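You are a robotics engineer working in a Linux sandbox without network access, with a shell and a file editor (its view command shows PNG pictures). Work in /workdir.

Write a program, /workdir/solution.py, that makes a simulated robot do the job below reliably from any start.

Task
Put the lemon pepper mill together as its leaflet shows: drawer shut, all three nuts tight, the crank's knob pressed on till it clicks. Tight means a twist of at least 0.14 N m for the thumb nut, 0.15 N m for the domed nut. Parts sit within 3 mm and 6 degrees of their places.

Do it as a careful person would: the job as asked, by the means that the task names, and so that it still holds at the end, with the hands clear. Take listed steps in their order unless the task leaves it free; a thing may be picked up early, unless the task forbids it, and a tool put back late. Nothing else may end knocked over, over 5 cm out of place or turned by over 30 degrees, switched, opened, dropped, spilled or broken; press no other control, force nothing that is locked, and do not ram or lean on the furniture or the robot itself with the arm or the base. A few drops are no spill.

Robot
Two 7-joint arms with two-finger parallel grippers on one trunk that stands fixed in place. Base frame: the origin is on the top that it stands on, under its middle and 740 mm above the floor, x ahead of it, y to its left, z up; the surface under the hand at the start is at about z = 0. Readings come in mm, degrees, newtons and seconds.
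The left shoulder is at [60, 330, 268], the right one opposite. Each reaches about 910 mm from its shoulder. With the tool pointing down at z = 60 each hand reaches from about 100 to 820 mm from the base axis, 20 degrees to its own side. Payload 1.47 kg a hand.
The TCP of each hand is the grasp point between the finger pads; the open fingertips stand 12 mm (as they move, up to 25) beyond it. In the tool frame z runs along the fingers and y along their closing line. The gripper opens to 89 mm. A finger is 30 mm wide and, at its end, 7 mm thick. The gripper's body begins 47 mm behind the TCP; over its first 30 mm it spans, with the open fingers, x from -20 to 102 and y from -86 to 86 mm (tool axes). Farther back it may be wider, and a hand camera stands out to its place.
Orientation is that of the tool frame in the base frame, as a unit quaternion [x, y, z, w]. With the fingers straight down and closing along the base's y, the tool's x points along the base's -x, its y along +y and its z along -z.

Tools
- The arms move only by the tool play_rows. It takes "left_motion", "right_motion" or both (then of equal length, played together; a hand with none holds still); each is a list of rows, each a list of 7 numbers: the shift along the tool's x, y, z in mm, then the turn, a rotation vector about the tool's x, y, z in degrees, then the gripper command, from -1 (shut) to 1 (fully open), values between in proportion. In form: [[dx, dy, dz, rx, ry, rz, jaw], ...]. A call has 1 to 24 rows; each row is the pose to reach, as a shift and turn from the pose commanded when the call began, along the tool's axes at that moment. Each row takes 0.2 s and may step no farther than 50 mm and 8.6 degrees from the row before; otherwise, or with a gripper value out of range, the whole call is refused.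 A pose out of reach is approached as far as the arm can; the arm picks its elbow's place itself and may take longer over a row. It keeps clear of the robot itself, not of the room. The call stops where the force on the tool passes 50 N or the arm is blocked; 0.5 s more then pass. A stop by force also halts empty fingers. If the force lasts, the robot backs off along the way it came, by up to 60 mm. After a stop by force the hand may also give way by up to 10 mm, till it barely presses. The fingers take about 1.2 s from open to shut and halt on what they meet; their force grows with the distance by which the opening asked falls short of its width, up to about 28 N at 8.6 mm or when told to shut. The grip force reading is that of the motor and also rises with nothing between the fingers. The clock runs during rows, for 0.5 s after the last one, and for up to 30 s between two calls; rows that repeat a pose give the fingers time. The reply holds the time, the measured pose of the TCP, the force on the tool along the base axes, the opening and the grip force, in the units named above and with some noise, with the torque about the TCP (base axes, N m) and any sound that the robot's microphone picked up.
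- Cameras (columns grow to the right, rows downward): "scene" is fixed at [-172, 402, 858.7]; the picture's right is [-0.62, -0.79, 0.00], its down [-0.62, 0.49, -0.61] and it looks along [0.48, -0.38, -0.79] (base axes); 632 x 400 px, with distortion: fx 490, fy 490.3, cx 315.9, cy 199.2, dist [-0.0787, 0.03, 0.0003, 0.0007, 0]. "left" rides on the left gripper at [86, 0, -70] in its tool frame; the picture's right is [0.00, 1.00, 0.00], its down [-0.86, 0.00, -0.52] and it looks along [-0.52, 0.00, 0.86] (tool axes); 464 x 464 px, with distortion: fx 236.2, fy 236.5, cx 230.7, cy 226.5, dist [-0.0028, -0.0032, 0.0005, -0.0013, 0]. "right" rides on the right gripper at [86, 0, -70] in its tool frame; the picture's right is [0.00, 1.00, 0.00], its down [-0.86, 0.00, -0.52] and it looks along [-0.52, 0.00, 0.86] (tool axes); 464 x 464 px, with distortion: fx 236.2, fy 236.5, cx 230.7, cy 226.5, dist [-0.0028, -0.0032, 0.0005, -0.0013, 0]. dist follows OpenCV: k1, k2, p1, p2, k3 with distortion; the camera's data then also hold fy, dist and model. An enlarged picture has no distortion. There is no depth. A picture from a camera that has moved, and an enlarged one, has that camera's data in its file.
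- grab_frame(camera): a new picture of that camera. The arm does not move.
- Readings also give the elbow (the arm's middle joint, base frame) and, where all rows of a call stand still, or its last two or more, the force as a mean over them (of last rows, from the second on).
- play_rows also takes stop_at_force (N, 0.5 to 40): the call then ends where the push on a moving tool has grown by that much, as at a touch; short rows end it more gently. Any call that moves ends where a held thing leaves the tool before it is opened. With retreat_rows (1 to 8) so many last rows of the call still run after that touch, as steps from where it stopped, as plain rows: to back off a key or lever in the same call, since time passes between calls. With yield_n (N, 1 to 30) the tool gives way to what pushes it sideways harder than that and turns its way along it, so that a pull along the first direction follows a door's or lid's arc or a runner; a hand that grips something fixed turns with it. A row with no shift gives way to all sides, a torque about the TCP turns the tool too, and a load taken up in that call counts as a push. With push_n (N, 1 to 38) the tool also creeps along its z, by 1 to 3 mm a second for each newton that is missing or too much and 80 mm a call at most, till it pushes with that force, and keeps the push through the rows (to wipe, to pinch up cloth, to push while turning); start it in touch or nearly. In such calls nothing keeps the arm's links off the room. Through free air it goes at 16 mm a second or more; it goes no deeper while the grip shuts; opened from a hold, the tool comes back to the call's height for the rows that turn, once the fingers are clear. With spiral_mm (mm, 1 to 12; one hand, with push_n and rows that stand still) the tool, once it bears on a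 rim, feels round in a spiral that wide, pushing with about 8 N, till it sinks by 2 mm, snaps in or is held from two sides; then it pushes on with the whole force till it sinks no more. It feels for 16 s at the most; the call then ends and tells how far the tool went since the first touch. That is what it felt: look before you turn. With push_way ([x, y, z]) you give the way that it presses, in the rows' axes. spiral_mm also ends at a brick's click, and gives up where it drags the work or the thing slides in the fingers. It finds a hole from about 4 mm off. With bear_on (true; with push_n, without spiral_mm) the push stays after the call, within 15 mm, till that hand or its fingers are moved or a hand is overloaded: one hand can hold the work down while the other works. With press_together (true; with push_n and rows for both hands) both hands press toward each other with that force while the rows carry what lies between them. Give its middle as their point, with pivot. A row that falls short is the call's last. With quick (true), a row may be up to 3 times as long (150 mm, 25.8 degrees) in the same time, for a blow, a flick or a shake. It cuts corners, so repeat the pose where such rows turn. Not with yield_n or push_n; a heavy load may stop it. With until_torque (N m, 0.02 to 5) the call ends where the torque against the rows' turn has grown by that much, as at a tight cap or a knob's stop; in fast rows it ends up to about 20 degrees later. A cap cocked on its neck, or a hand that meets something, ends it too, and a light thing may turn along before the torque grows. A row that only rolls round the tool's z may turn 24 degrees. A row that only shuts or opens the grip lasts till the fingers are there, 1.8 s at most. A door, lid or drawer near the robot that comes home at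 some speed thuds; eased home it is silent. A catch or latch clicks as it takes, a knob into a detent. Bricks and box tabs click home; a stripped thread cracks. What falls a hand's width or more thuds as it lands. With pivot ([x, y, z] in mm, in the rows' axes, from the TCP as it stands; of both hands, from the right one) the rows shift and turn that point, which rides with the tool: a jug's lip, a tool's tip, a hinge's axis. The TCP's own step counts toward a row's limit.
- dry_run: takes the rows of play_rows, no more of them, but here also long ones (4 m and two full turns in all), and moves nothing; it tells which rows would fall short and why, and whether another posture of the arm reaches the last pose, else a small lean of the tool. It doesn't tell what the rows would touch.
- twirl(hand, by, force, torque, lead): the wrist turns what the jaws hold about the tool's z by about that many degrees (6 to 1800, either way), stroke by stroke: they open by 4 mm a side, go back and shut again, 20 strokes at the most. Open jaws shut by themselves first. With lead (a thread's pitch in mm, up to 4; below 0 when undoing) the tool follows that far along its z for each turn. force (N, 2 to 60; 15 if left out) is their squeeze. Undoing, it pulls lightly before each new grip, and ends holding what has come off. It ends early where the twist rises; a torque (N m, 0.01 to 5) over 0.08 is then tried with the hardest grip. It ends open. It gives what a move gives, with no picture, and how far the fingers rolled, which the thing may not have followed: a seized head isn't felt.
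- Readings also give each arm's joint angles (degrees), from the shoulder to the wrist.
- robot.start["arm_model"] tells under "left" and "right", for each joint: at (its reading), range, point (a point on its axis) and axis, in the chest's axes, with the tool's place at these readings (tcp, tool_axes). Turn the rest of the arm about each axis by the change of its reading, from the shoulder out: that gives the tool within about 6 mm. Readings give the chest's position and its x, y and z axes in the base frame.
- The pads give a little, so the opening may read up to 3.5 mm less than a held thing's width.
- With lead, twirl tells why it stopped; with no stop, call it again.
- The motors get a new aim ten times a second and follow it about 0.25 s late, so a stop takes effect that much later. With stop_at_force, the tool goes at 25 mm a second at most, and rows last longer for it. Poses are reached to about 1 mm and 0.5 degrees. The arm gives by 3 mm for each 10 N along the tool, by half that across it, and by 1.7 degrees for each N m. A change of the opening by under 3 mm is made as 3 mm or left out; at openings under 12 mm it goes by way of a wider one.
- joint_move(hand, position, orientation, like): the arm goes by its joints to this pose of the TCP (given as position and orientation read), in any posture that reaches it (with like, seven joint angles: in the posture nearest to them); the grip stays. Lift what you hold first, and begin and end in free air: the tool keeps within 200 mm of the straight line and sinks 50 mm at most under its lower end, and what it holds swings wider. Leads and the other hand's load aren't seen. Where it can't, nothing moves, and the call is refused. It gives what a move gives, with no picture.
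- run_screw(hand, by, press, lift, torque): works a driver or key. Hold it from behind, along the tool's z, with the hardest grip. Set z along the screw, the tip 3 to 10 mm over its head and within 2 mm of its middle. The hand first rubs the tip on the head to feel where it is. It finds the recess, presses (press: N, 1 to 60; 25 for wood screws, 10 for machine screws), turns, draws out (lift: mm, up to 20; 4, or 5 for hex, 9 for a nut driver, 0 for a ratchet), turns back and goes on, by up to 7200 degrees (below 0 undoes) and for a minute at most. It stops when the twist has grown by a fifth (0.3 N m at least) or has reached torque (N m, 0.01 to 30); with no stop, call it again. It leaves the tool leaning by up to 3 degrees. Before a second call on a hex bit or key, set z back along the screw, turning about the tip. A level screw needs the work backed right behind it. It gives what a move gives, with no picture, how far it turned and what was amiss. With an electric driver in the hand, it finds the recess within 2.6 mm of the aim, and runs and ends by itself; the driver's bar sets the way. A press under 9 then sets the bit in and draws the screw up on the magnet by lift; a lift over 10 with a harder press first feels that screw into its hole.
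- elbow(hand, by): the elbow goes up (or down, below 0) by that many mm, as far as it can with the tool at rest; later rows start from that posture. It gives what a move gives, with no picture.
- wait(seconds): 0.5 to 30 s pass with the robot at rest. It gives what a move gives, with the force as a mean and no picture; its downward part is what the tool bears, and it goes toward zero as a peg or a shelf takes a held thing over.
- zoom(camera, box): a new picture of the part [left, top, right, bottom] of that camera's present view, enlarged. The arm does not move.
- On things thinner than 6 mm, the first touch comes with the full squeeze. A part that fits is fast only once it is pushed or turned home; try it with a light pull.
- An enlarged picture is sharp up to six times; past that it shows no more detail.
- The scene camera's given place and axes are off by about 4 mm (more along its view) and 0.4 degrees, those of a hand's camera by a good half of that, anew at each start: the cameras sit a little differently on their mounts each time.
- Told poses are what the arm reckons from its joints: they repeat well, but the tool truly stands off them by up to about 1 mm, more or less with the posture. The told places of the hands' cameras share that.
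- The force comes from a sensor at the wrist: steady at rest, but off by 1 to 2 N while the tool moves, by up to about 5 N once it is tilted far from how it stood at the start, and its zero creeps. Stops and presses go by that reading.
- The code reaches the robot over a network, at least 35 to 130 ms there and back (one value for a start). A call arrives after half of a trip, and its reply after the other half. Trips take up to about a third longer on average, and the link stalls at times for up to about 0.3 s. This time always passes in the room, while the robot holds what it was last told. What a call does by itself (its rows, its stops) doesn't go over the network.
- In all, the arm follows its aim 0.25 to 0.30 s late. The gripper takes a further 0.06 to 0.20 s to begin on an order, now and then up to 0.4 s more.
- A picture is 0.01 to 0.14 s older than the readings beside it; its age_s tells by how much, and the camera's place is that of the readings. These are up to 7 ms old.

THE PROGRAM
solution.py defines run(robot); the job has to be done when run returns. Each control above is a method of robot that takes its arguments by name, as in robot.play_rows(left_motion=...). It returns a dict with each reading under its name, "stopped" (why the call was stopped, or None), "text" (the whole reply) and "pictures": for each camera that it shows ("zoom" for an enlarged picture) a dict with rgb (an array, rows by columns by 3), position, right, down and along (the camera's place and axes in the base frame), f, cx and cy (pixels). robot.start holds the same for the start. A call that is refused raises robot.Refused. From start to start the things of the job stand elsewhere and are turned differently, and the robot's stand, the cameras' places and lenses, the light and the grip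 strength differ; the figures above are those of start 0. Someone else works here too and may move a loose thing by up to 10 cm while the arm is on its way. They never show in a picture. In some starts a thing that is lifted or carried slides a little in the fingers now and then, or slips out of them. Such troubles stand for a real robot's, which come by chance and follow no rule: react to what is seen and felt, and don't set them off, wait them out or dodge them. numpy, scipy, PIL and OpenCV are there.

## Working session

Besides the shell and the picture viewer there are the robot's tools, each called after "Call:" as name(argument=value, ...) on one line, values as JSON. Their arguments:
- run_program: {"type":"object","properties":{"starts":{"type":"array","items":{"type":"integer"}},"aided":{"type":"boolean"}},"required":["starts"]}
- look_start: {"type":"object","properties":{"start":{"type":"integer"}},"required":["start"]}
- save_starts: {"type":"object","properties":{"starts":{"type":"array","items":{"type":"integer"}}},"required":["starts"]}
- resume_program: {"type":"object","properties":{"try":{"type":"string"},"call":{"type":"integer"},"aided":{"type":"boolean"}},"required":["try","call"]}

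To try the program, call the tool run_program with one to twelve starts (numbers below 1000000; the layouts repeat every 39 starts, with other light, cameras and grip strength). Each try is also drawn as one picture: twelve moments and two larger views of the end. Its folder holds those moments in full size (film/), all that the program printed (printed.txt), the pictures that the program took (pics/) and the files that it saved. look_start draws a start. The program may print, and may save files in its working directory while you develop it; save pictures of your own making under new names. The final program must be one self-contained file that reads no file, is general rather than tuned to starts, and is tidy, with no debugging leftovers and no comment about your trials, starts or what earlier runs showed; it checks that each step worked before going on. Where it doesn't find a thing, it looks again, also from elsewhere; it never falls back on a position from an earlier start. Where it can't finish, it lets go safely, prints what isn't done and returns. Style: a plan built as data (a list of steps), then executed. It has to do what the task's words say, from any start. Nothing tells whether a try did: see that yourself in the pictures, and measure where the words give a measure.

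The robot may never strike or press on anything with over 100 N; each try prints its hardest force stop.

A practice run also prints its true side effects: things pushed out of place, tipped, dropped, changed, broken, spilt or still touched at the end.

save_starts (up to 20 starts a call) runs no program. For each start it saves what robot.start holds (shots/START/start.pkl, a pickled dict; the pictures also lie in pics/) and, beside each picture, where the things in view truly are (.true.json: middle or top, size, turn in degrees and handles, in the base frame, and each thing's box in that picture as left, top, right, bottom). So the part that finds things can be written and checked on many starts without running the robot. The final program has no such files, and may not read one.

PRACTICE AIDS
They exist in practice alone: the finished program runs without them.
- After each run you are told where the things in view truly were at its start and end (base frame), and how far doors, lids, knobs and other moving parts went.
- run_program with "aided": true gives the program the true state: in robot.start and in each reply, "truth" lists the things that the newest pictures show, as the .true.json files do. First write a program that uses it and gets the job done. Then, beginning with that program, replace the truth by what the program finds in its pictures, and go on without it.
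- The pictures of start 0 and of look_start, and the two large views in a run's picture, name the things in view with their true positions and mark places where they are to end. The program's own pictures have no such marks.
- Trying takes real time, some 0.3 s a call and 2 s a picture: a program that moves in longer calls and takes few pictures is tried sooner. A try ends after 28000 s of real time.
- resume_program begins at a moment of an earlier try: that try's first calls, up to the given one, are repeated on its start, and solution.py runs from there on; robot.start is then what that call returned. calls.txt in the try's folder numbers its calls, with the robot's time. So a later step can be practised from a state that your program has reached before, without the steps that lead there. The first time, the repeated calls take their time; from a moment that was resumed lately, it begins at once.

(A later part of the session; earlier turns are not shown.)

```bash
cd /workdir; cat src/10_head.py src/20_parts.py
```

```text
"""Puts the lemon pepper mill together in the order of its leaflet.

The job is the list PLAN at the end of this file. Every part is found with the hand cameras,
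measured from close by, set in its place by feel and checked before the next one is taken.
Lengths are in mm, angles in degrees, forces in N and torques in N m.
"""
from dataclasses import dataclass, replace
from functools import cache, partial
from itertools import product

import cv2
import numpy as np
from scipy.spatial.transform import Rotation


class Trouble(Exception):
    """Something did not work; the step may be tried again."""


class Surprise(Trouble):
    """Things are not where they were thought to be; the table has to be looked over again."""


# ---------------------------------------------------------------- geometry

UP = np.array([0.0, 0.0, 1.0])


def wrap(angle, period=360.0):
    return (angle + period / 2) % period - period / 2


def length(vector):
    return float(np.linalg.norm(vector))


def bearing(vector):
    return float(np.degrees(np.arctan2(vector[1], vector[0])))


def heading(angle):
    return np.array([np.cos(np.radians(angle)), np.sin(np.radians(angle)), 0.0])


def turned(vector):
    """The matrix of a rotation vector."""
    return cv2.Rodrigues(np.radians(np.asarray(vector, float)))[0]


def turn_of(matrix):
    """The rotation vector of a matrix."""
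    return Rotation.from_matrix(matrix).as_rotvec(degrees=True)


@dataclass(frozen=True, eq=False)
class Pose:
    at: np.ndarray
    axes: np.ndarray

    def __matmul__(self, other):
        return Pose(self.carry(other.at), self.axes @ other.axes)

    def carry(self, points):
        return np.asarray(points, float) @ self.axes.T + self.at

    def inverse(self):
        return Pose(-self.at @ self.axes, self.axes.T)

    def shifted(self, by):
        return Pose(self.at + by, self.axes)

    def raised(self, by):
        return self.shifted(by * UP)

    def at_height(self, z):
        return self.raised(z - self.at[2])

    def toward(self, other, share):
        turn = turn_of(self.axes.T @ other.axes)
        return Pose(self.at + share * (other.at - self.at), self.axes @ turned(share * turn))

    @property
    def yaw(self):
        return wrap(bearing(self.axes[:, 1]) - 90)

    @property
    def dip(self):
        """How far the x axis points below the level."""
        return float(np.degrees(np.arcsin(np.clip(-self.axes[2, 0], -1, 1))))


def flat(x=0.0, y=0.0, z=0.0, yaw=0.0):
    """An upright pose."""
    return Pose(np.array([x, y, z], float), turned([0, 0, yaw]))


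def pitched(angle):
    return Pose(np.zeros(3), turned([0, angle, 0]))


def pointing_down(x, y, z, yaw, lean=0.0):
    """A tool pose. At yaw 0 the camera is on the -x side; a positive lean lowers the camera."""
    return flat(x, y, z, yaw) @ pitched(180 - lean)


# ---------------------------------------------------------------- the parts
# An edge is an array of pairs of points: a sample, and a neighbour that gives its direction.

def circle(x, y, z, radius, count=36, span=(0, 360)):
    angle = np.radians(span[0] + (span[1] - span[0]) * (np.arange(count) + 0.5) / count)
    angle = np.stack([angle, angle + 0.005], 1)
    return np.stack([x + radius * np.cos(angle), y + radius * np.sin(angle), z + 0 * angle], 2)


def line(start, end, count=16):
    share = (np.arange(count) + 1) / (count + 1)
    share = np.stack([share, share + 0.002], 1)[..., None]
    return np.array(start, float) * (1 - share) + np.array(end, float) * share


def rectangle(x0, x1, y0, y1, z, count=16):
    corners = [(x0, y0, z), (x1, y0, z), (x1, y1, z), (x0, y1, z)]
    return joined(*[line(corners[k - 1], corners[k], count) for k in range(4)])


def joined(*edges):
    return np.concatenate(edges)


def mirrored(edges, axis):
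    """The edges together with their mirror image."""
    return joined(edges, edges * np.where(np.arange(3) == axis, -1, 1))


def unhidden(edges, eye, solid):
    """Those edges from which the way to the eye leads through no point for which solid(x, y, z) holds."""
    way = eye - edges[:, :1]
    sight = edges[:, :1] + np.arange(0, 100, 0.7)[:, None] * way / np.linalg.norm(way, axis=2, keepdims=True)
    return edges[~solid(*np.moveaxis(sight, -1, 0)).any(1)]


def turned_outline(profile, eye, count=50):
    """The edges that bound a turned part, given as (radius, z) from below, as it is seen from the eye."""
    radius, z = np.array(profile, float).T
    rise, inward = np.diff(z), -np.diff(radius)
    facing = (rise * radius[:-1] + inward * (z[:-1] - eye[2])) / (rise * length(eye[:2]) + 1e-9)
    graze = np.concatenate([[0], np.arccos(np.clip(facing, -1, 1)), [np.pi]])
    path = np.stack([radius.repeat(2), graze.repeat(2)[1:-1], z.repeat(2)])
    run = np.append(0, np.hypot(np.diff(path[1]) * path[0, 1:], 0.7 * np.diff(path[2])).cumsum())
    spots = (np.arange(count)[:, None] + [0.5, 0.52]) * run[-1] / count
    out, angle, up = (np.interp(spots, run, column) for column in path)
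    edges = mirrored(np.stack([out * np.cos(angle), out * np.sin(angle), up], 2), 1)
    edges = flat(yaw=bearing(eye)).carry(edges)
    sight = edges[:, :1] + np.linspace(-0.25, 0.25, 40)[:, None] * (eye - edges[:, :1])
    solid = np.interp(sight[..., 2], z, radius, 0, 0)
    return edges[(np.hypot(sight[..., 0], sight[..., 1]) > solid - 0.2).all(1)]


def block_outline(low, high, eye):
    """The edges that bound a block between two corners as it is seen from the eye."""
    corners, facing, edges = np.array([low, high], float), np.array([eye < low, eye > high]), []
    for axes, sides in product([(0, 1), (1, 2), (2, 0)], product((0, 1), repeat=2)):
        if facing[sides, axes].sum() == 1:
            ends = corners.copy()
            ends[:, axes] = corners[sides, axes]
            edges.append(line(*ends, int(length(ends[1] - ends[0]) / 4)))
    return joined(*edges)


def drawer_outline(eye):
    """The edges of the drawer's tray, front and knob that are seen from the eye."""
    tray = joined(block_outline((-28.1, 0, 1), (28.1, 82.4, 34.9), eye), rectangle(-23.2, 23.2, 0, 78.3, 34.9))
    edges = [tray[tray[:, 0, 1] > 1], block_outline((-28.6, -5.9, 1), (28.6, -0.5, 39.3), eye)]
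    if eye[1] < -50:
        edges.append(Pose(np.array([0, -25.2, 20]), turned([90, 0, 0])).carry(circle(0, 0, 0, 6, 16)))
    return unhidden(joined(*edges), eye,
                    lambda x, y, z: (abs(x) < 27.5) & (y > -5) & (y < 81.5) & (z < np.where(y < -1, 38, 33.5)))


def shaft_outline(eye):
    """The edges of the shaft's square and of its threaded end that are seen from the eye."""
    corners = mirrored(mirrored(line((4, 4, 70), (4, 4, 80), 6), 0), 1)
    edges = joined(rectangle(-4, 4, -4, 4, 70, 10), rectangle(-4, 4, -4, 4, 80, 10), corners, circle(0, 0, 92.6, 2, 20))
    edges = unhidden(edges, eye, lambda x, y, z: np.where(z < 81, np.maximum(abs(x), abs(y)) < 3.7,
                                                          (np.hypot(x, y) < 3.2) & (z < 92)))
    return joined(edges, flat(yaw=bearing(eye)).carry(mirrored(line((0, 3, 86), (0, 3, 91), 4), 1)))


def discs_over(x0, x1, y0, y1, top, radius=14):
    """Discs (x, y, radius, top) that cover a rectangle."""
    inset = 0.8 * radius
    xs, ys = (np.linspace(a + inset, b - inset, int((b - a) / (1.2 * radius))) for a, b in ((x0, x1), (y0, y1)))
    return [(x, y, radius, top) for x in xs for y in ys]


@dataclass(frozen=True)
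class Hold:
    """A way to take a part: where, with which tool yaws, how wide it is there, how low the fingertips go."""
    at: tuple
    yaws: tuple
    width: float
    tips: float
    spare: float = 16.0


@dataclass(frozen=True, eq=False)
class Kind:
    """The looks and the shape of a part, in a frame that stands on its underside."""
    name: str
    tone: tuple                    # brightness, redness and blueness against the table
    edges: np.ndarray
    discs: list                    # upright cylinders (x, y, radius, top) that cover it
    hold: Hold                     # the hold in which it is fitted
    other_holds: tuple = ()        # more holds for moving it about
    symmetry: float = 0.0          # the turn after which it is the same again; 0 for round parts
    aspect: object = None          # gives the edges for an eye, where they depend on that

    def edges_from(self, eye):
        return self.aspect(eye) if self.aspect else self.edges

    @property
    def height(self):
        return max(disc[3] for disc in self.discs)

    def discs_at(self, pose):
        discs = np.array(self.discs, float)
        tops = pose.carry(discs[:, [0, 1, 3]])
        return np.column_stack([tops[:, :2], discs[:, 2], tops[:, 2]])

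    @cache
    def contour(self, gap=0.0, z=0.0):
        """Points all round the part, a gap away from it."""
        discs = np.array(self.discs, float)
        points = joined(*[circle(x, y, z, abs(radius + gap), 16) for x, y, radius, _ in discs])[:, 0]
        return points[(np.linalg.norm(points[:, None, :2] - discs[:, :2], axis=2) - discs[:, 2]).min(1) > gap - 1]


ANY_YAW = tuple(range(0, 360, 15))

BOX = Kind(
    "mill box", (0.0, 0.55, -0.15),
    joined(rectangle(-76, 76, -48, 52, 74, 24), circle(0, 0, 74, 22.5, 40)),
    discs_over(-78, 78, -54, 54, 74) + [(-62, 0, 4, 88), (62, 0, 4, 88)],
    Hold((0, 36), (0, 180), 35, 60, 9), symmetry=360)
DRAWER = Kind(
    "drawer", (0.45, 0.41, -0.21),
    joined(mirrored(line((23.3, 2, 34.4), (23.3, 77, 34.4)), 0), mirrored(line((28.3, 2, 34.4), (28.3, 77, 34.4)), 0),
           line((-22, 79, 34.4), (22, 79, 34.4)), line((-22, -0.3, 38.5), (22, -0.3, 38.5)),
           line((-22, -6, 38.5), (22, -6, 38.5)), mirrored(line((8, -17, 20), (8, -25, 20), 8), 0)),
    discs_over(-29, 29, -6, 84, 39) + [(0, -17, 11, 28)],
    Hold((0, 19), (90, 270), 56.5, 8),
    (Hold((0, 42), (90, 270), 56.5, 8), Hold((0, 64), (90, 270), 56.5, 8), Hold((0, 81.5), (0, 180), 5, 18),
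     Hold((25.8, 42), (90, 270), 5, 18), Hold((-25.8, 42), (90, 270), 5, 18)), 360, drawer_outline)
RING = Kind(
    "ring burr", (0.7, 0.22, 0.06), joined(circle(0, 0, 28, 17.95), circle(0, 0, 27, 22)), [(0, 0, 22, 28)],
    Hold((0, 0), ANY_YAW, 44, 18.5), (Hold((0, 0), ANY_YAW, 44, 6),))
SHAFT = Kind(
    "burr shaft", (0.2, 0.17, 0.06),
    joined(circle(0, 0, 92.6, 2, 24), rectangle(-4, 4, -4, 4, 80, 8), circle(0, 0, 70, 5.5, 16)),
    [(0, 0, 15, 22), (0, 0, 8, 93)],
    Hold((0, 0), (0, 90, 180, 270), 8, 71.5), (Hold((0, 0), ANY_YAW, 12, 40, 20),), 90, shaft_outline)
HOPPER = Kind(
    "hopper", (-0.1, 0.68, -0.31),
    joined(circle(0, 0, 36, 29.55), circle(0, 0, 36, 26.35), circle(0, 0, 36, 11.1, 16), circle(0, 0, 36, 6.4, 16),
           mirrored(joined(mirrored(line((42, 11, 4), (72, 11, 4), 10), 1), line((73, -10, 4), (73, 10, 4), 6),
                           circle(62, 0, 4, 3.8, 10)), 0)),
    [(0, 0, 30, 36)] + [(x, 0, 14, 4) for x in (-64, -50, -36, 36, 50, 64)],
    Hold((0, 0), (0, 180, 30, 150, 210, 330), 59, 21), (Hold((0, 0), ANY_YAW, 59, 16),), 180)
THUMB_NUT = Kind(
    "thumb nut", (0.0, 0.44, -0.76), joined(circle(0, 0, 16, 10.03), circle(0, 0, 16, 3.3, 20)), [(0, 0, 11, 16)],
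    Hold((0, 0), ANY_YAW, 22, 6), (Hold((0, 0), ANY_YAW, 22, 2),))
COLLAR = Kind(
    "setting collar", (-0.43, 0.21, 0.11), joined(circle(0, 0, 14, 14.05), circle(0, 0, 14, 6.5, 28)), [(0, 0, 15, 14)],
    Hold((0, 0), ANY_YAW, 30, 3))
CRANK = Kind(
    "crank", (-0.25, 0.22, 0.12),
    joined(circle(0, 0, 12, 12, 30, (40, 320)), rectangle(-4.4, 4.4, -4.4, 4.4, 12, 6),
           mirrored(line((14, 6.9, 8.2), (62, 6.9, 8.2)), 1), circle(72, 0, 9, 10, 24, (-130, 130))),
    [(0, 0, 12, 12), (18, 0, 9, 9), (30, 0, 9, 9), (42, 0, 9, 9), (54, 0, 9, 9), (72, 0, 10, 23)],
    Hold((30, 0), (0, 180), 14, 2), (Hold((42, 0), (0, 180), 14, 2),), 360)
DOMED_NUT = Kind(
    "domed nut", (0.5, 0.22, 0.1), joined(circle(0, 0, 17, 9), circle(0, 0, 20, 3, 20)), [(0, 0, 12, 20)],
    Hold((0, 0), ANY_YAW, 24, 3),
    aspect=partial(turned_outline, [(8.5, 0), (11.45, 3.4), (11.55, 15), (9.5, 17.3), (5, 19.3)]))
KNOB = Kind(
    "crank knob", (0.35, 0.44, -0.26), joined(circle(0, 0, 27, 14), circle(0, 0, 34, 5, 20)), [(0, 0, 15, 34)],
    Hold((0, 0), ANY_YAW, 30, 10),
    aspect=partial(turned_outline, [(11, 0), (11, 4), (9.5, 7.2), (13.8, 14.6), (15, 20.3), (15, 27.2), (12, 32.2), (5, 34.4)]))
```

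```bash
cd /workdir; cat src/30_vision.py src/40_find.py
```

```text
# ---------------------------------------------------------------- measuring in pictures

class View:
    """An undistorted picture and the pose of the camera that took it."""

    def __init__(self, picture, told, mount_error):
        self.rgb = picture["rgb"]
        self.focal = picture["f"]
        self.middle = np.array([picture["cx"], picture["cy"]])
        self.told = told
        self.correct(mount_error)
        red, green, blue = cv2.split(np.log(self.rgb.astype(np.float32) + 12))
        self.tones = cv2.merge([cv2.GaussianBlur((red + green + blue) / 3, (0, 0), 0.9),
                                cv2.GaussianBlur(red - green, (0, 0), 1.2),
                                cv2.GaussianBlur(blue - green, (0, 0), 1.2)])

    def correct(self, mount_error):
        self.camera = self.told @ Pose(mount_error[:3], turned(mount_error[3:]))

    def project(self, points):
        seen = (points - self.camera.at) @ self.camera.axes
        return self.middle + self.focal * seen[..., :2] / np.maximum(seen[..., 2:], 1.0)

    def shows(self, pixels, border=3):
        return ((pixels > border) & (pixels < np.array(self.rgb.shape[1::-1]) - 1 - border)).all(-1)

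    def sample(self, pixels):
        """Brightness, redness and blueness (all logarithmic) at an array of rows of pixels."""
        return cv2.remap(self.tones, pixels.astype(np.float32), None, cv2.INTER_LINEAR,
                         borderMode=cv2.BORDER_REPLICATE)

    def scale(self, point):
        """Pixels for each mm at a point."""
        return self.focal / max(1.0, (point - self.camera.at) @ self.camera.axes[:, 2])

    def nearest_edges(self, edges, reach):
        """For each sample of the edges: the best edge within reach (pixels), its normal, whether there is one."""
        pixels = self.project(edges)
        spot, along = pixels[:, 0], pixels[:, 1] - pixels[:, 0]
        along /= np.linalg.norm(along, axis=1, keepdims=True) + 1e-9
        normal = along[:, ::-1] * [1, -1]
        steps = np.arange(-np.ceil(reach) - 1.5, np.ceil(reach) + 1.6, 0.5)
        track = spot[:, None] + steps[None, :, None] * normal[:, None]
        tones = sum(self.sample(track + k * along[:, None]) for k in (-2, 0, 2)) / 3
        slope = np.linalg.norm((tones[:, 4:] - tones[:, :-4]) * TONE_WEIGHTS, axis=2)
        before, here, after, steps = slope[:, :-2], slope[:, 1:-1], slope[:, 2:], steps[3:-3]
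        worth = ((here >= before) & (here > after) & (here > 0.05)) * np.sqrt(here) * np.exp(-0.5 * (steps / reach) ** 2)
        best = np.arange(len(spot)), worth.argmax(1)
        found = (worth[best] > 0) & self.shows(spot)
        bend = np.minimum(before[best] - 2 * here[best] + after[best], -1e-6)
        offset = np.where(found, steps[best[1]] + 0.25 * (before[best] - after[best]) / bend, 0)
        return spot + offset[:, None] * normal, normal, found

    def contrast_across(self, edges):
        """How much the picture differs between the two sides of the edges."""
        spot, normal, found = self.nearest_edges(edges, 2.0)
        sides = self.sample(spot[:, None] + [[-4], [4]] * normal[:, None])
        return float(np.mean(found * np.minimum(0.8, np.linalg.norm((sides[:, 0] - sides[:, 1]) * TONE_WEIGHTS, axis=1))))


TONE_WEIGHTS = np.array([1.0, 2.0, 1.2], np.float32)


def fit(views, model, spread, reach):
    """Find the values for which model(values), a list of edges for each view, lies on the pictures' edges.

    The values start at zero and are expected within their spread; reach is the search range in mm.
    Returns them with the share of the samples that ended on an edge.
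    """
    stiffness = 1 / np.array(spread, float) ** 2
    values = np.zeros(len(spread))
    scales = [view.scale(edges[:, 0].mean(0)) for view, edges in zip(views, model(values))]
    for span in np.geomspace(reach, 0.4, 6):
        shown = model(values)
        reaches = [max(2.0, span * scale) for scale in scales]
        hits = [view.nearest_edges(edges, r) for view, edges, r in zip(views, shown, reaches)]
        goal, normal, found = (np.concatenate(column) for column in zip(*hits))
        slack = np.concatenate([np.full(len(edges), r / 3) for edges, r in zip(shown, reaches)])

        def misses(trial):
            pixels = [view.project(edges[:, 0]) for view, edges in zip(views, model(trial))]
            return ((np.concatenate(pixels) - goal) * normal).sum(1)

        miss = misses(values)
        slopes = np.stack([(misses(values + 0.01 * unit) - miss) / 0.01 for unit in np.eye(len(values))], 1)
        change = np.zeros(len(values))
        for soft in (3, 3, 2, 2, 1, 1, 1, 1):
            weighted = slopes.T * found / (1 + ((miss + slopes @ change) / (soft * slack)) ** 2) ** 2
            change = -np.linalg.solve(weighted @ slopes + np.diag(stiffness), weighted @ miss + stiffness * values)
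        values = values + change
    inside = np.concatenate([view.shows(view.project(edges[:, 0])) for view, edges in zip(views, model(values))])
    on_edge = found & (np.abs(misses(values)) < 2 * slack)
    return values, on_edge.sum() / max(inside.sum(), 0.5 * len(inside))


def fit_pose(views, edges, guess, spread, reach):
    """The pose of a part near a guess, and how well it fits. Edges are given for each view.

    The spread tells how far off the guess may be along and about the part's own axes.
    """
    free = np.flatnonzero(spread)

    def pose(values):
        change = np.zeros(6)
        change[free] = values
        return guess @ Pose(change[:3], turned(change[3:]))

    values, quality = fit(views, lambda trial: list(map(pose(trial).carry, edges)), np.array(spread)[free], reach)
    return pose(values), quality


def best_of(fits):
    return max(fits, key=lambda fitted: fitted[-1])


def fit_upright(view, kind, edges, guess, reach):
    """The pose of a part whose height is known, and how well it fits."""
    return fit_pose([view], [edges], guess, (5, 5, 0, 0, 0, 10 if kind.symmetry else 0), reach)


def refit_upright(view, kind, edges, fitted):
    """Improve on a fit that may have caught on the wrong ones of some neighbouring edges."""
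    def worth(trial):
        return trial[1] * view.contrast_across(trial[0].carry(edges)) * (1.06 if trial is fitted else 1)

    for jump in (5.5, 2.0):
        fitted = max([fitted] + [fit_upright(view, kind, edges, fitted[0] @ flat(*jump * heading(way)), jump / 2)
                                 for way in range(0, 360, 90)], key=worth)
    return fitted


def fit_mount(views, edges, guess):
    """The error of the camera's mount, from pictures of one upright part taken from several sides."""
    def model(values):
        for view in views:
            view.correct(values[3:])
        return [(guess @ flat(values[0], values[1], 0, values[2])).carry(edges)] * len(views)

    values, quality = fit(views, model, [5, 5, 5, 2, 2, 2, 0.25, 0.25, 0.25], 9.0)
    return values[3:], guess @ flat(values[0], values[1], 0, values[2]), quality


# ---------------------------------------------------------------- finding things on the table

CELL = 3.0
GRID = np.stack(np.meshgrid(np.arange(-60, 780, CELL), np.arange(-600, 1000, CELL), indexing="ij"), -1)
BEFORE_ROBOT = (np.abs(GRID - [260, 0]) < [160, 320]).all(-1)


def disk(radius):
    return cv2.getStructuringElement(cv2.MORPH_ELLIPSE, (2 * radius + 1,) * 2)


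def on_grid(view, image, z):
    """What an image of the view holds above each cell of the grid at a height; zero outside of it."""
    camera, (right, down) = view.camera, view.middle
    lens = np.array([[view.focal, 0, right], [0, view.focal, down], [0, 0, 1]])
    plane = np.array([[0, CELL, 0], [CELL, 0, 0], np.append(GRID[0, 0], z) - camera.at]).T
    return cv2.warpPerspective(image.astype(np.float32), lens @ camera.axes.T @ plane, GRID.shape[1::-1],
                               flags=cv2.INTER_LINEAR | cv2.WARP_INVERSE_MAP)


def pooled(views, images, z):
    """The mean of one image for each view above each cell, and how many views show the cell."""
    count = sum(on_grid(view, np.ones(view.rgb.shape[:2]), z) for view in views)
    return sum(on_grid(view, image, z) for view, image in zip(views, images)) / np.maximum(count, 1), count


def tone_of_table(views):
    shown = [on_grid(view, np.ones(view.rgb.shape[:2]), 0) * BEFORE_ROBOT > 0.99 for view in views]
    return np.median(np.concatenate([on_grid(view, view.tones, 0)[cells] for view, cells in zip(views, shown)]), 0)


def tell_table(view, table_tone):
    """Mark the pixels of a view that show the bare table, and rate all tones against these."""
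    brightness, redness, blueness = cv2.split(view.tones - table_tone)
    alike = (redness < 0.12) & (np.abs(blueness) < 0.14)
    rough = cv2.GaussianBlur(np.abs(brightness - cv2.GaussianBlur(brightness, (0, 0), 1.5)), (0, 0), 1.5)
    grain, exposure = (np.median(rough[alike]), np.median(brightness[alike])) if alike.mean() > 0.03 else (0, 0)
    covered = cv2.morphologyEx((~alike | (rough > max(0.008, 2.8 * grain))).astype(np.uint8), cv2.MORPH_CLOSE, disk(5))
    for contour in cv2.findContours(covered, cv2.RETR_LIST, cv2.CHAIN_APPROX_SIMPLE)[0]:
        if cv2.minEnclosingCircle(contour)[1] < 40:
            cv2.fillConvexPoly(covered, cv2.convexHull(contour), 1)
    view.bare = covered == 0
    view.plain = alike & (rough < 0.02)
    view.contrast = view.tones - table_tone - np.float32([exposure, 0, 0])


def sightings(views, kind, allowed):
    """The best places, with scores, where the views show a part's colour on its edges and the table round it."""
    likeness = [np.exp(-0.5 * (((view.contrast - kind.tone) / [0.35, 0.08, 0.12]) ** 2).sum(2)) for view in views]
    likeness = [cv2.dilate(image * ~view.plain, disk(2)) for view, image in zip(views, likeness)]
    edges, foot, around, rim = kind.edges[::2, 0].copy(), kind.contour(-6, 3), kind.contour(9, 0), 45
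    edges[:, 2] = np.round(edges[:, 2] / 4) * 4
    layers = {z: pooled(views, likeness, z)[0] for z in set(edges[:, 2])}
    layers[3] = pooled(views, [~view.bare for view in views], 3)[0]
    layers[0] = np.minimum(1, 2.5 * pooled(views, [view.plain for view in views], 0)[0])
    layers = {z: np.pad(layer, rim) for z, layer in layers.items()}
    rows, columns = GRID.shape[:2]

    def mean_at(points, yaw):
        cells = np.round(flat(yaw=yaw).carry(points)[:, :2] / CELL).astype(int) + rim
        return sum(layers[z][i:i + rows, j:j + columns] for (i, j), z in zip(cells, points[:, 2])) / len(points)

    best, best_yaw = np.zeros((rows, columns)), np.zeros((rows, columns))
    for yaw in range(0, int(kind.symmetry), 4) if kind.symmetry > 90 else [0]:
        score = mean_at(edges, yaw) * mean_at(foot, yaw) * mean_at(around, yaw) ** 3 * allowed
        best_yaw[score > best] = yaw
        best = np.maximum(best, score)
    found = []
    while len(found) < 4 and best.max() > max([0.15] + [0.7 * score for score, _ in found]):
        cell = np.unravel_index(best.argmax(), best.shape)
        found.append((best[cell], flat(*GRID[cell], 0, best_yaw[cell])))
        best[np.linalg.norm(GRID - GRID[cell], axis=2) < 30] = 0
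    return found


def find(views, kind, allowed):
    """The pose of a part in the allowed cells of the grid, or None."""
    found = []
    for score, pose in sightings(views, kind, allowed):
        showing = [view for view in views if view.shows(view.project(pose.carry(kind.edges[:, 0]))).mean() > 0.8]
        showing = sorted(showing, key=lambda view: length(view.camera.at - pose.at))[:3]
        for guess in [pose, pose @ flat(yaw=180)] if kind is BOX else [pose]:
            fits = [fit_upright(view, kind, kind.edges_from(guess.inverse().carry(view.camera.at)), guess, 6.0)
                    for view in showing] or [(guess, 0.0)]
            quality = np.mean([quality for _, quality in fits])
            found.append((score * (0.3 + quality), best_of(fits)[0]))
    log('find', kind.name, [(round(float(s), 2), p.at[:2].round().tolist(), round(p.yaw)) for s, p in found])  # DEV
    FOUND[:] = sorted(found, key=lambda f: -f[0])  # DEV
    return max(found, key=lambda sighting: sighting[0])[1] if found else None


def cells_near(discs, distance):
    """The cells of the grid within a distance of any of the discs."""
    cells = np.zeros(GRID.shape[:2], np.uint8)
    for x, y, radius, _ in discs:
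        row, column = np.round(([x, y] - GRID[0, 0]) / CELL)
        cv2.circle(cells, (int(column), int(row)), int(round((radius + distance) / CELL)), 1, -1)
    return cells > 0


def opened(cells, width):
    """The cells without what is narrower than a width."""
    square = np.ones((int(width / CELL) | 1,) * 2, np.uint8)
    return cv2.morphologyEx(cells.astype(np.uint8), cv2.MORPH_OPEN, square, borderValue=0) > 0


def map_table(views, known):
    """The cells in which there is table, and discs for all that stands on it besides the known discs.

    Wide things are leaflets that lean back; smaller ones are taken to be as high as a jar.
    """
    share, count = pooled(views, [~view.bare for view in views], 8)
    bare = (count > 0.99) & (share < 0.85)
    on_table = np.broadcast_to(bare.sum(0) * CELL > 150, bare.shape)
    unknown = on_table & ~bare & ~cells_near(known, 20)
    leaflets = opened(unknown & (GRID[..., 0] > 300), 150)
    tops = np.where(opened(unknown & (count > 0.99), 15), 95.0, 0.0)
    tops[cv2.dilate(leaflets.astype(np.uint8), disk(4)) > 0] = 0
    tops[leaflets] = np.minimum(270, 12 + 1.8 * CELL * leaflets.cumsum(0))[leaflets]
    spots, tops = GRID[::3, ::3], tops[::3, ::3]
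    return on_table & (count > 0.99), np.column_stack([spots[tops > 0], np.full((tops > 0).sum(), 6.5), tops[tops > 0]])
```

```bash
cd /workdir; cat src/50_hand.py
```

```text
# ---------------------------------------------------------------- a hand

FULL_OPENING = 89.0
CAMERA_MOUNT = Pose(np.array([85.6, 0.0, -70.0]), turned([0, -31.13, 0]) @ turned([0, 0, 90]))
WRIST_BEHIND, WRIST_ASIDE = 247.0, 76.0
MOST_ROLL = 158.0


def fingertip(opening):
    """How far the fingertips stand beyond the TCP; they swing on links of 55 mm."""
    return float(np.sqrt(55 ** 2 - (opening / 2 - 8.9) ** 2) - 29.8)


@cache
def gripper_points(opening):
    """Points on the outside of the gripper and its camera, in the tool's frame."""
    half, tip = opening / 2, fingertip(opening)
    knuckle = 52 + 0.39 * opening
    blocks = [((-16, 16), (half, half + 7), (tip - 40, tip)),
              ((-9, 9), (half + 14, half + 14), (tip - 40, tip - 9)),
              ((-15, 15), (half + 18, half + 18), (tip - 50, tip - 39)),
              ((-7, 7), (half + 20, half + 36), (tip - 50, tip - 50)),
              ((-7, 7), (half + 36, knuckle), (-35 - 0.15 * opening,) * 2),
              ((-24, 24), (0, 51), (-40, -40)),
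              ((-38, 38), (0, 51), (-110, -110)),
              ((-58, -34), (0, 16), (-78, -78)),
              ((-58, -58), (0, 16), (-118, -118)),
              ((40, 70), (0, 7), (-80, -80)),
              ((72, 100), (0, 15), (-54, -54)),
              ((107, 107), (0, 15), (-80, -70))]
    points = np.concatenate([
        np.stack(np.meshgrid(*[np.linspace(a, b, 1 + int(np.ceil((b - a) / 9))) for a, b in block]), -1).reshape(-1, 3)
        for block in blocks] + [circle(0, 0, z, 48, 8, (0, 180))[:, 0] for z in (-160, -220, -290)])
    return np.concatenate([points, points * [1, -1, 1]])


class Hand:
    """One arm with its gripper and camera."""

    def __init__(self, robot, side):
        self.robot, self.side = robot, side
        self.model = robot.start["arm_model"][side]
        self.chest = np.array(robot.start["chest position"], float)
        self.shoulder = self.chest + self.model["point"][0]
        self.outward = np.sign(self.shoulder[1])
        self.lens = robot.start["pictures"][side]
        self.mount_error = np.zeros(6)
        self.table_tone = None
        self.jaw = 1.0
        self.load, self.hold, self.held = None, None, None       # a part, its hold, its pose in the tool's frame
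        self.note(robot.start)

    # readings

    def note(self, reply, aim=None):
        """Take the readings of a reply, and keep track of the commanded pose, which is not among them."""
        def reading(name):
            return reply[f"{self.side}_{name}"]

        self.pose = Pose(np.array(reading("position"), float), Rotation.from_quat(reading("orientation")).as_matrix())
        self.force, self.torque = np.array(reading("force"), float), np.array(reading("torque"), float)
        self.opening, self.joints = reading("gripper_width"), np.array(reading("joint angles"), float)
        self.stopped, self.text = reply["stopped"], reply["text"]
        trace(self)  # DEV
        if aim is None or self.stopped:
            self.aim, self.readings = self.pose, 1
        else:
            self.aim = aim

    def rest(self, seconds=0.5):
        self.note(self.robot.wait(seconds=seconds), self.aim)

    def twist(self):
        """The torque that resists a clockwise turn, as a mean of some readings."""
        readings = [self.torque[2]]
        for _ in range(2):
            self.rest()
            readings.append(self.torque[2])
        return float(np.mean(readings))

    # reach

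    def shape(self):
        """Points on the outside of the gripper and of what it holds, in the tool's frame."""
        points = gripper_points(round(self.opening))
        return np.concatenate([points, self.held.carry(self.load.kind.contour())]) if self.load else points

    def roll_at(self, pose):
        """The angle of the last joint in the plain posture: 0 with the camera away from the shoulder."""
        return wrap(bearing(pose.carry([0, 0, -WRIST_BEHIND]) - self.shoulder) - 180 - pose.yaw)

    def stretch_at(self, pose):
        """The distance from the shoulder to the wrist."""
        way = pose.carry([0, 0, -WRIST_BEHIND]) - self.shoulder
        along = way @ pose.axes[:, 2]
        return float(np.hypot(along, length(way - along * pose.axes[:, 2]) - WRIST_ASIDE))

    def reaches(self, *poses):
        return all(148 < self.stretch_at(pose) < 636 and abs(self.roll_at(pose)) < MOST_ROLL for pose in poses)

    def strain_at(self, pose):
        """A cost for coming near to the limits of the arm."""
        stretch, out = self.stretch_at(pose), length((pose.at - self.shoulder)[:2])
        return (self.roll_at(pose) / 120) ** 2 + max(0, stretch - 600, 180 - stretch, (240 - out) / 3) / 10

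    def around(self, swing, distance, z):
        """The tool pointing down at a bearing and distance from the shoulder, the camera on its far side."""
        return pointing_down(*(self.shoulder + distance * heading(swing))[:2], z, swing - 180)

    def forward(self, joints):
        """The tool's pose at these joint angles, and its motion for each degree of each joint."""
        link, points, axes = Pose(self.chest, np.eye(3)), [], []
        for angle, zero, point, axis in zip(joints, self.model["at"], self.model["point"], self.model["axis"]):
            points.append(link.carry(point))
            axes.append(link.axes @ axis)
            turn = turned(np.multiply(axis, angle - zero))
            link = link @ Pose(point - turn @ point, turn)
        tool = link @ Pose(np.array(self.model["tcp"]), np.array(self.model["tool_axes"]).T)
        return tool, np.vstack([np.radians(np.cross(axes, tool.at - np.array(points))).T, np.array(axes).T])

    def plain_posture(self, pose):
        """Joint angles for a pose with the elbow up and the arm in one upright plane."""
        sense = np.sign(self.model["axis"][0][2])
        joints = np.array([sense * bearing(pose.at - self.shoulder), -20, 0, 120, 0, 80, sense * self.roll_at(pose)])
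        for _ in range(30):
            tool, motion = self.forward(joints)
            motion[:, 2] = 0
            error = np.concatenate([pose.at - tool.at, turn_of(pose.axes @ tool.axes.T)])
            step = motion.T @ np.linalg.solve(motion @ motion.T + 0.01 * np.eye(6), error)
            joints = joints + step * min(1.0, 15 / (np.abs(step).max() + 1e-9))
        return joints

    # motion

    def rows(self, poses):
        """The rows for these poses; their turns run on smoothly past half a turn."""
        back, last, rows = self.aim.inverse(), np.zeros(3), []
        for pose in poses:
            step = back @ pose
            turn = turn_of(step.axes)
            last = min([turn, turn * (1 - 360 / max(length(turn), 1e-9))], key=lambda way: length(way - last))
            rows.append([*map(float, step.at), *map(float, last), self.jaw])
        return {f"{self.side}_motion": rows}

    def can_follow(self, poses):
        verdict = self.robot.dry_run(**self.rows(poses))["text"]
        if "fall short" in verdict: log('DRY', self.side, len(poses), ps(poses[-1]), 'stretch %.0f roll %.0f' % (self.stretch_at(poses[-1]), self.roll_at(poses[-1])), verdict.replace('\n', ' | '))  # DEV
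        return "fall short" not in verdict

    def play(self, poses, **options):
        """One call through these poses, a row each."""
        self.note(self.robot.play_rows(**self.rows(poses), **options), None if "push_n" in options else poses[-1])

    def follow(self, corners, stride=36.0, turn=8.0, **options):
        """Go through the poses on straight lines. Returns False if the motion was stopped."""
        poses, last = [], self.aim
        for corner in corners:
            angle = length(turn_of(last.axes.T @ corner.axes))
            count = int(np.ceil(max(length(corner.at - last.at) / stride, angle / turn, 0.01)))
            poses += [last.toward(corner, (k + 1) / count) for k in range(count)]
            last = corner
        for first in range(0, len(poses), 24):
            self.play(poses[first:first + 24], **options)
            if self.stopped:
                return False
            if length(self.pose.at - self.aim.at) > 12 or length(turn_of(self.pose.axes.T @ self.aim.axes)) > 4:
                self.aim, self.readings = self.pose, 1
                raise Trouble(f"the {self.side} arm fell short of its pose")
        return True

    def move(self, *corners, **options):
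        """Go through free air."""
        if not self.follow(corners, **options):
            raise Trouble(f"the {self.side} hand was stopped: {self.stopped}")
        self.readings = min(self.readings + 1, 4)
        far = length(self.pose.at - self.aim.at) > 2
        self.aim = self.aim.toward(self.pose, 1 if far else 1 / self.readings)

    def settle(self, pose, within=0.35):
        """Come to rest as near to a pose as the joints' friction allows."""
        for attempt in range(6):
            self.move(*([pose.raised(1.5)] if attempt else []), pose, stride=12)
            if length((self.pose.at - pose.at)[:2]) < within:
                return

    def feel(self, pose, force=4.0, stride=4.0):
        """Go toward a pose till something is met. Returns whether something was."""
        return not self.follow([pose], stride=stride, stop_at_force=force)

    def swing(self, pose):
        """Go to a pose in free air by the joints, ending in the plain posture."""
        quaternion = Rotation.from_matrix(pose.axes).as_quat()
        self.note(self.robot.joint_move(hand=self.side, position=pose.at.tolist(), orientation=quaternion.tolist(),
                                        like=self.plain_posture(pose).tolist()), pose)

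    def open_to(self, opening):
        self.jaw = float(np.clip(2 * opening / FULL_OPENING - 1, -1, 1))
        self.play([self.aim])

    # pictures

    def hides(self, points):
        """Which of the points, in the tool's frame, lie in the fingers or the body of the gripper."""
        x, y, z = np.moveaxis(points, -1, 0)
        out, tip = np.abs(y) - self.opening / 2, fingertip(self.opening)
        return (np.abs(x) < 17) & (out > 1.5) & (out < 17 + (tip - z) / 3) & (z < tip + 1) | (np.abs(x) < 25) & (z < -39)

    def overview(self):
        """A picture of all that the camera sees before the fingers."""
        lens = self.lens
        half = 0.59 * lens["f"]
        return self.picture([lens["cx"] - half, 0, lens["cx"] + half, 2 * half])

    def picture(self, box):
        """An enlarged picture of a part of the camera's view, taken at rest."""
        self.rest()
        reply = self.robot.zoom(camera=self.side, box=[float(side) for side in box])
        shot = reply["pictures"]["zoom"]
        axes = Rotation.from_matrix(np.array([shot["right"], shot["down"], shot["along"]]).T).as_matrix()
        told = Pose(self.pose.at + axes @ CAMERA_MOUNT.axes.T @ CAMERA_MOUNT.at, axes)
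        keep(self, reply, told)  # DEV
        return View(shot, told, self.mount_error)

    def look_at(self, points, margin=10.0):
        """An enlarged picture of these points with a margin (mm) round them."""
        lens = self.lens
        size = min(lens["rgb"].shape[:2])
        seen = (self.pose @ CAMERA_MOUNT).inverse().carry(np.reshape(points, (-1, 3)))
        depth = np.maximum(seen[:, 2:], 20)
        pixels = [lens["cx"], lens["cy"]] + lens["f"] * seen[:, :2] / depth
        low, high = np.clip(pixels.min(0), 0, size), np.clip(pixels.max(0), 0, size)
        half = np.clip((high - low).max() / 2 + lens["f"] * margin / depth.mean(), size / 12, size / 2 - 8)
        middle = np.clip((low + high) / 2, half, size - half)
        return self.picture([*(middle - half), *(middle + half)])
```

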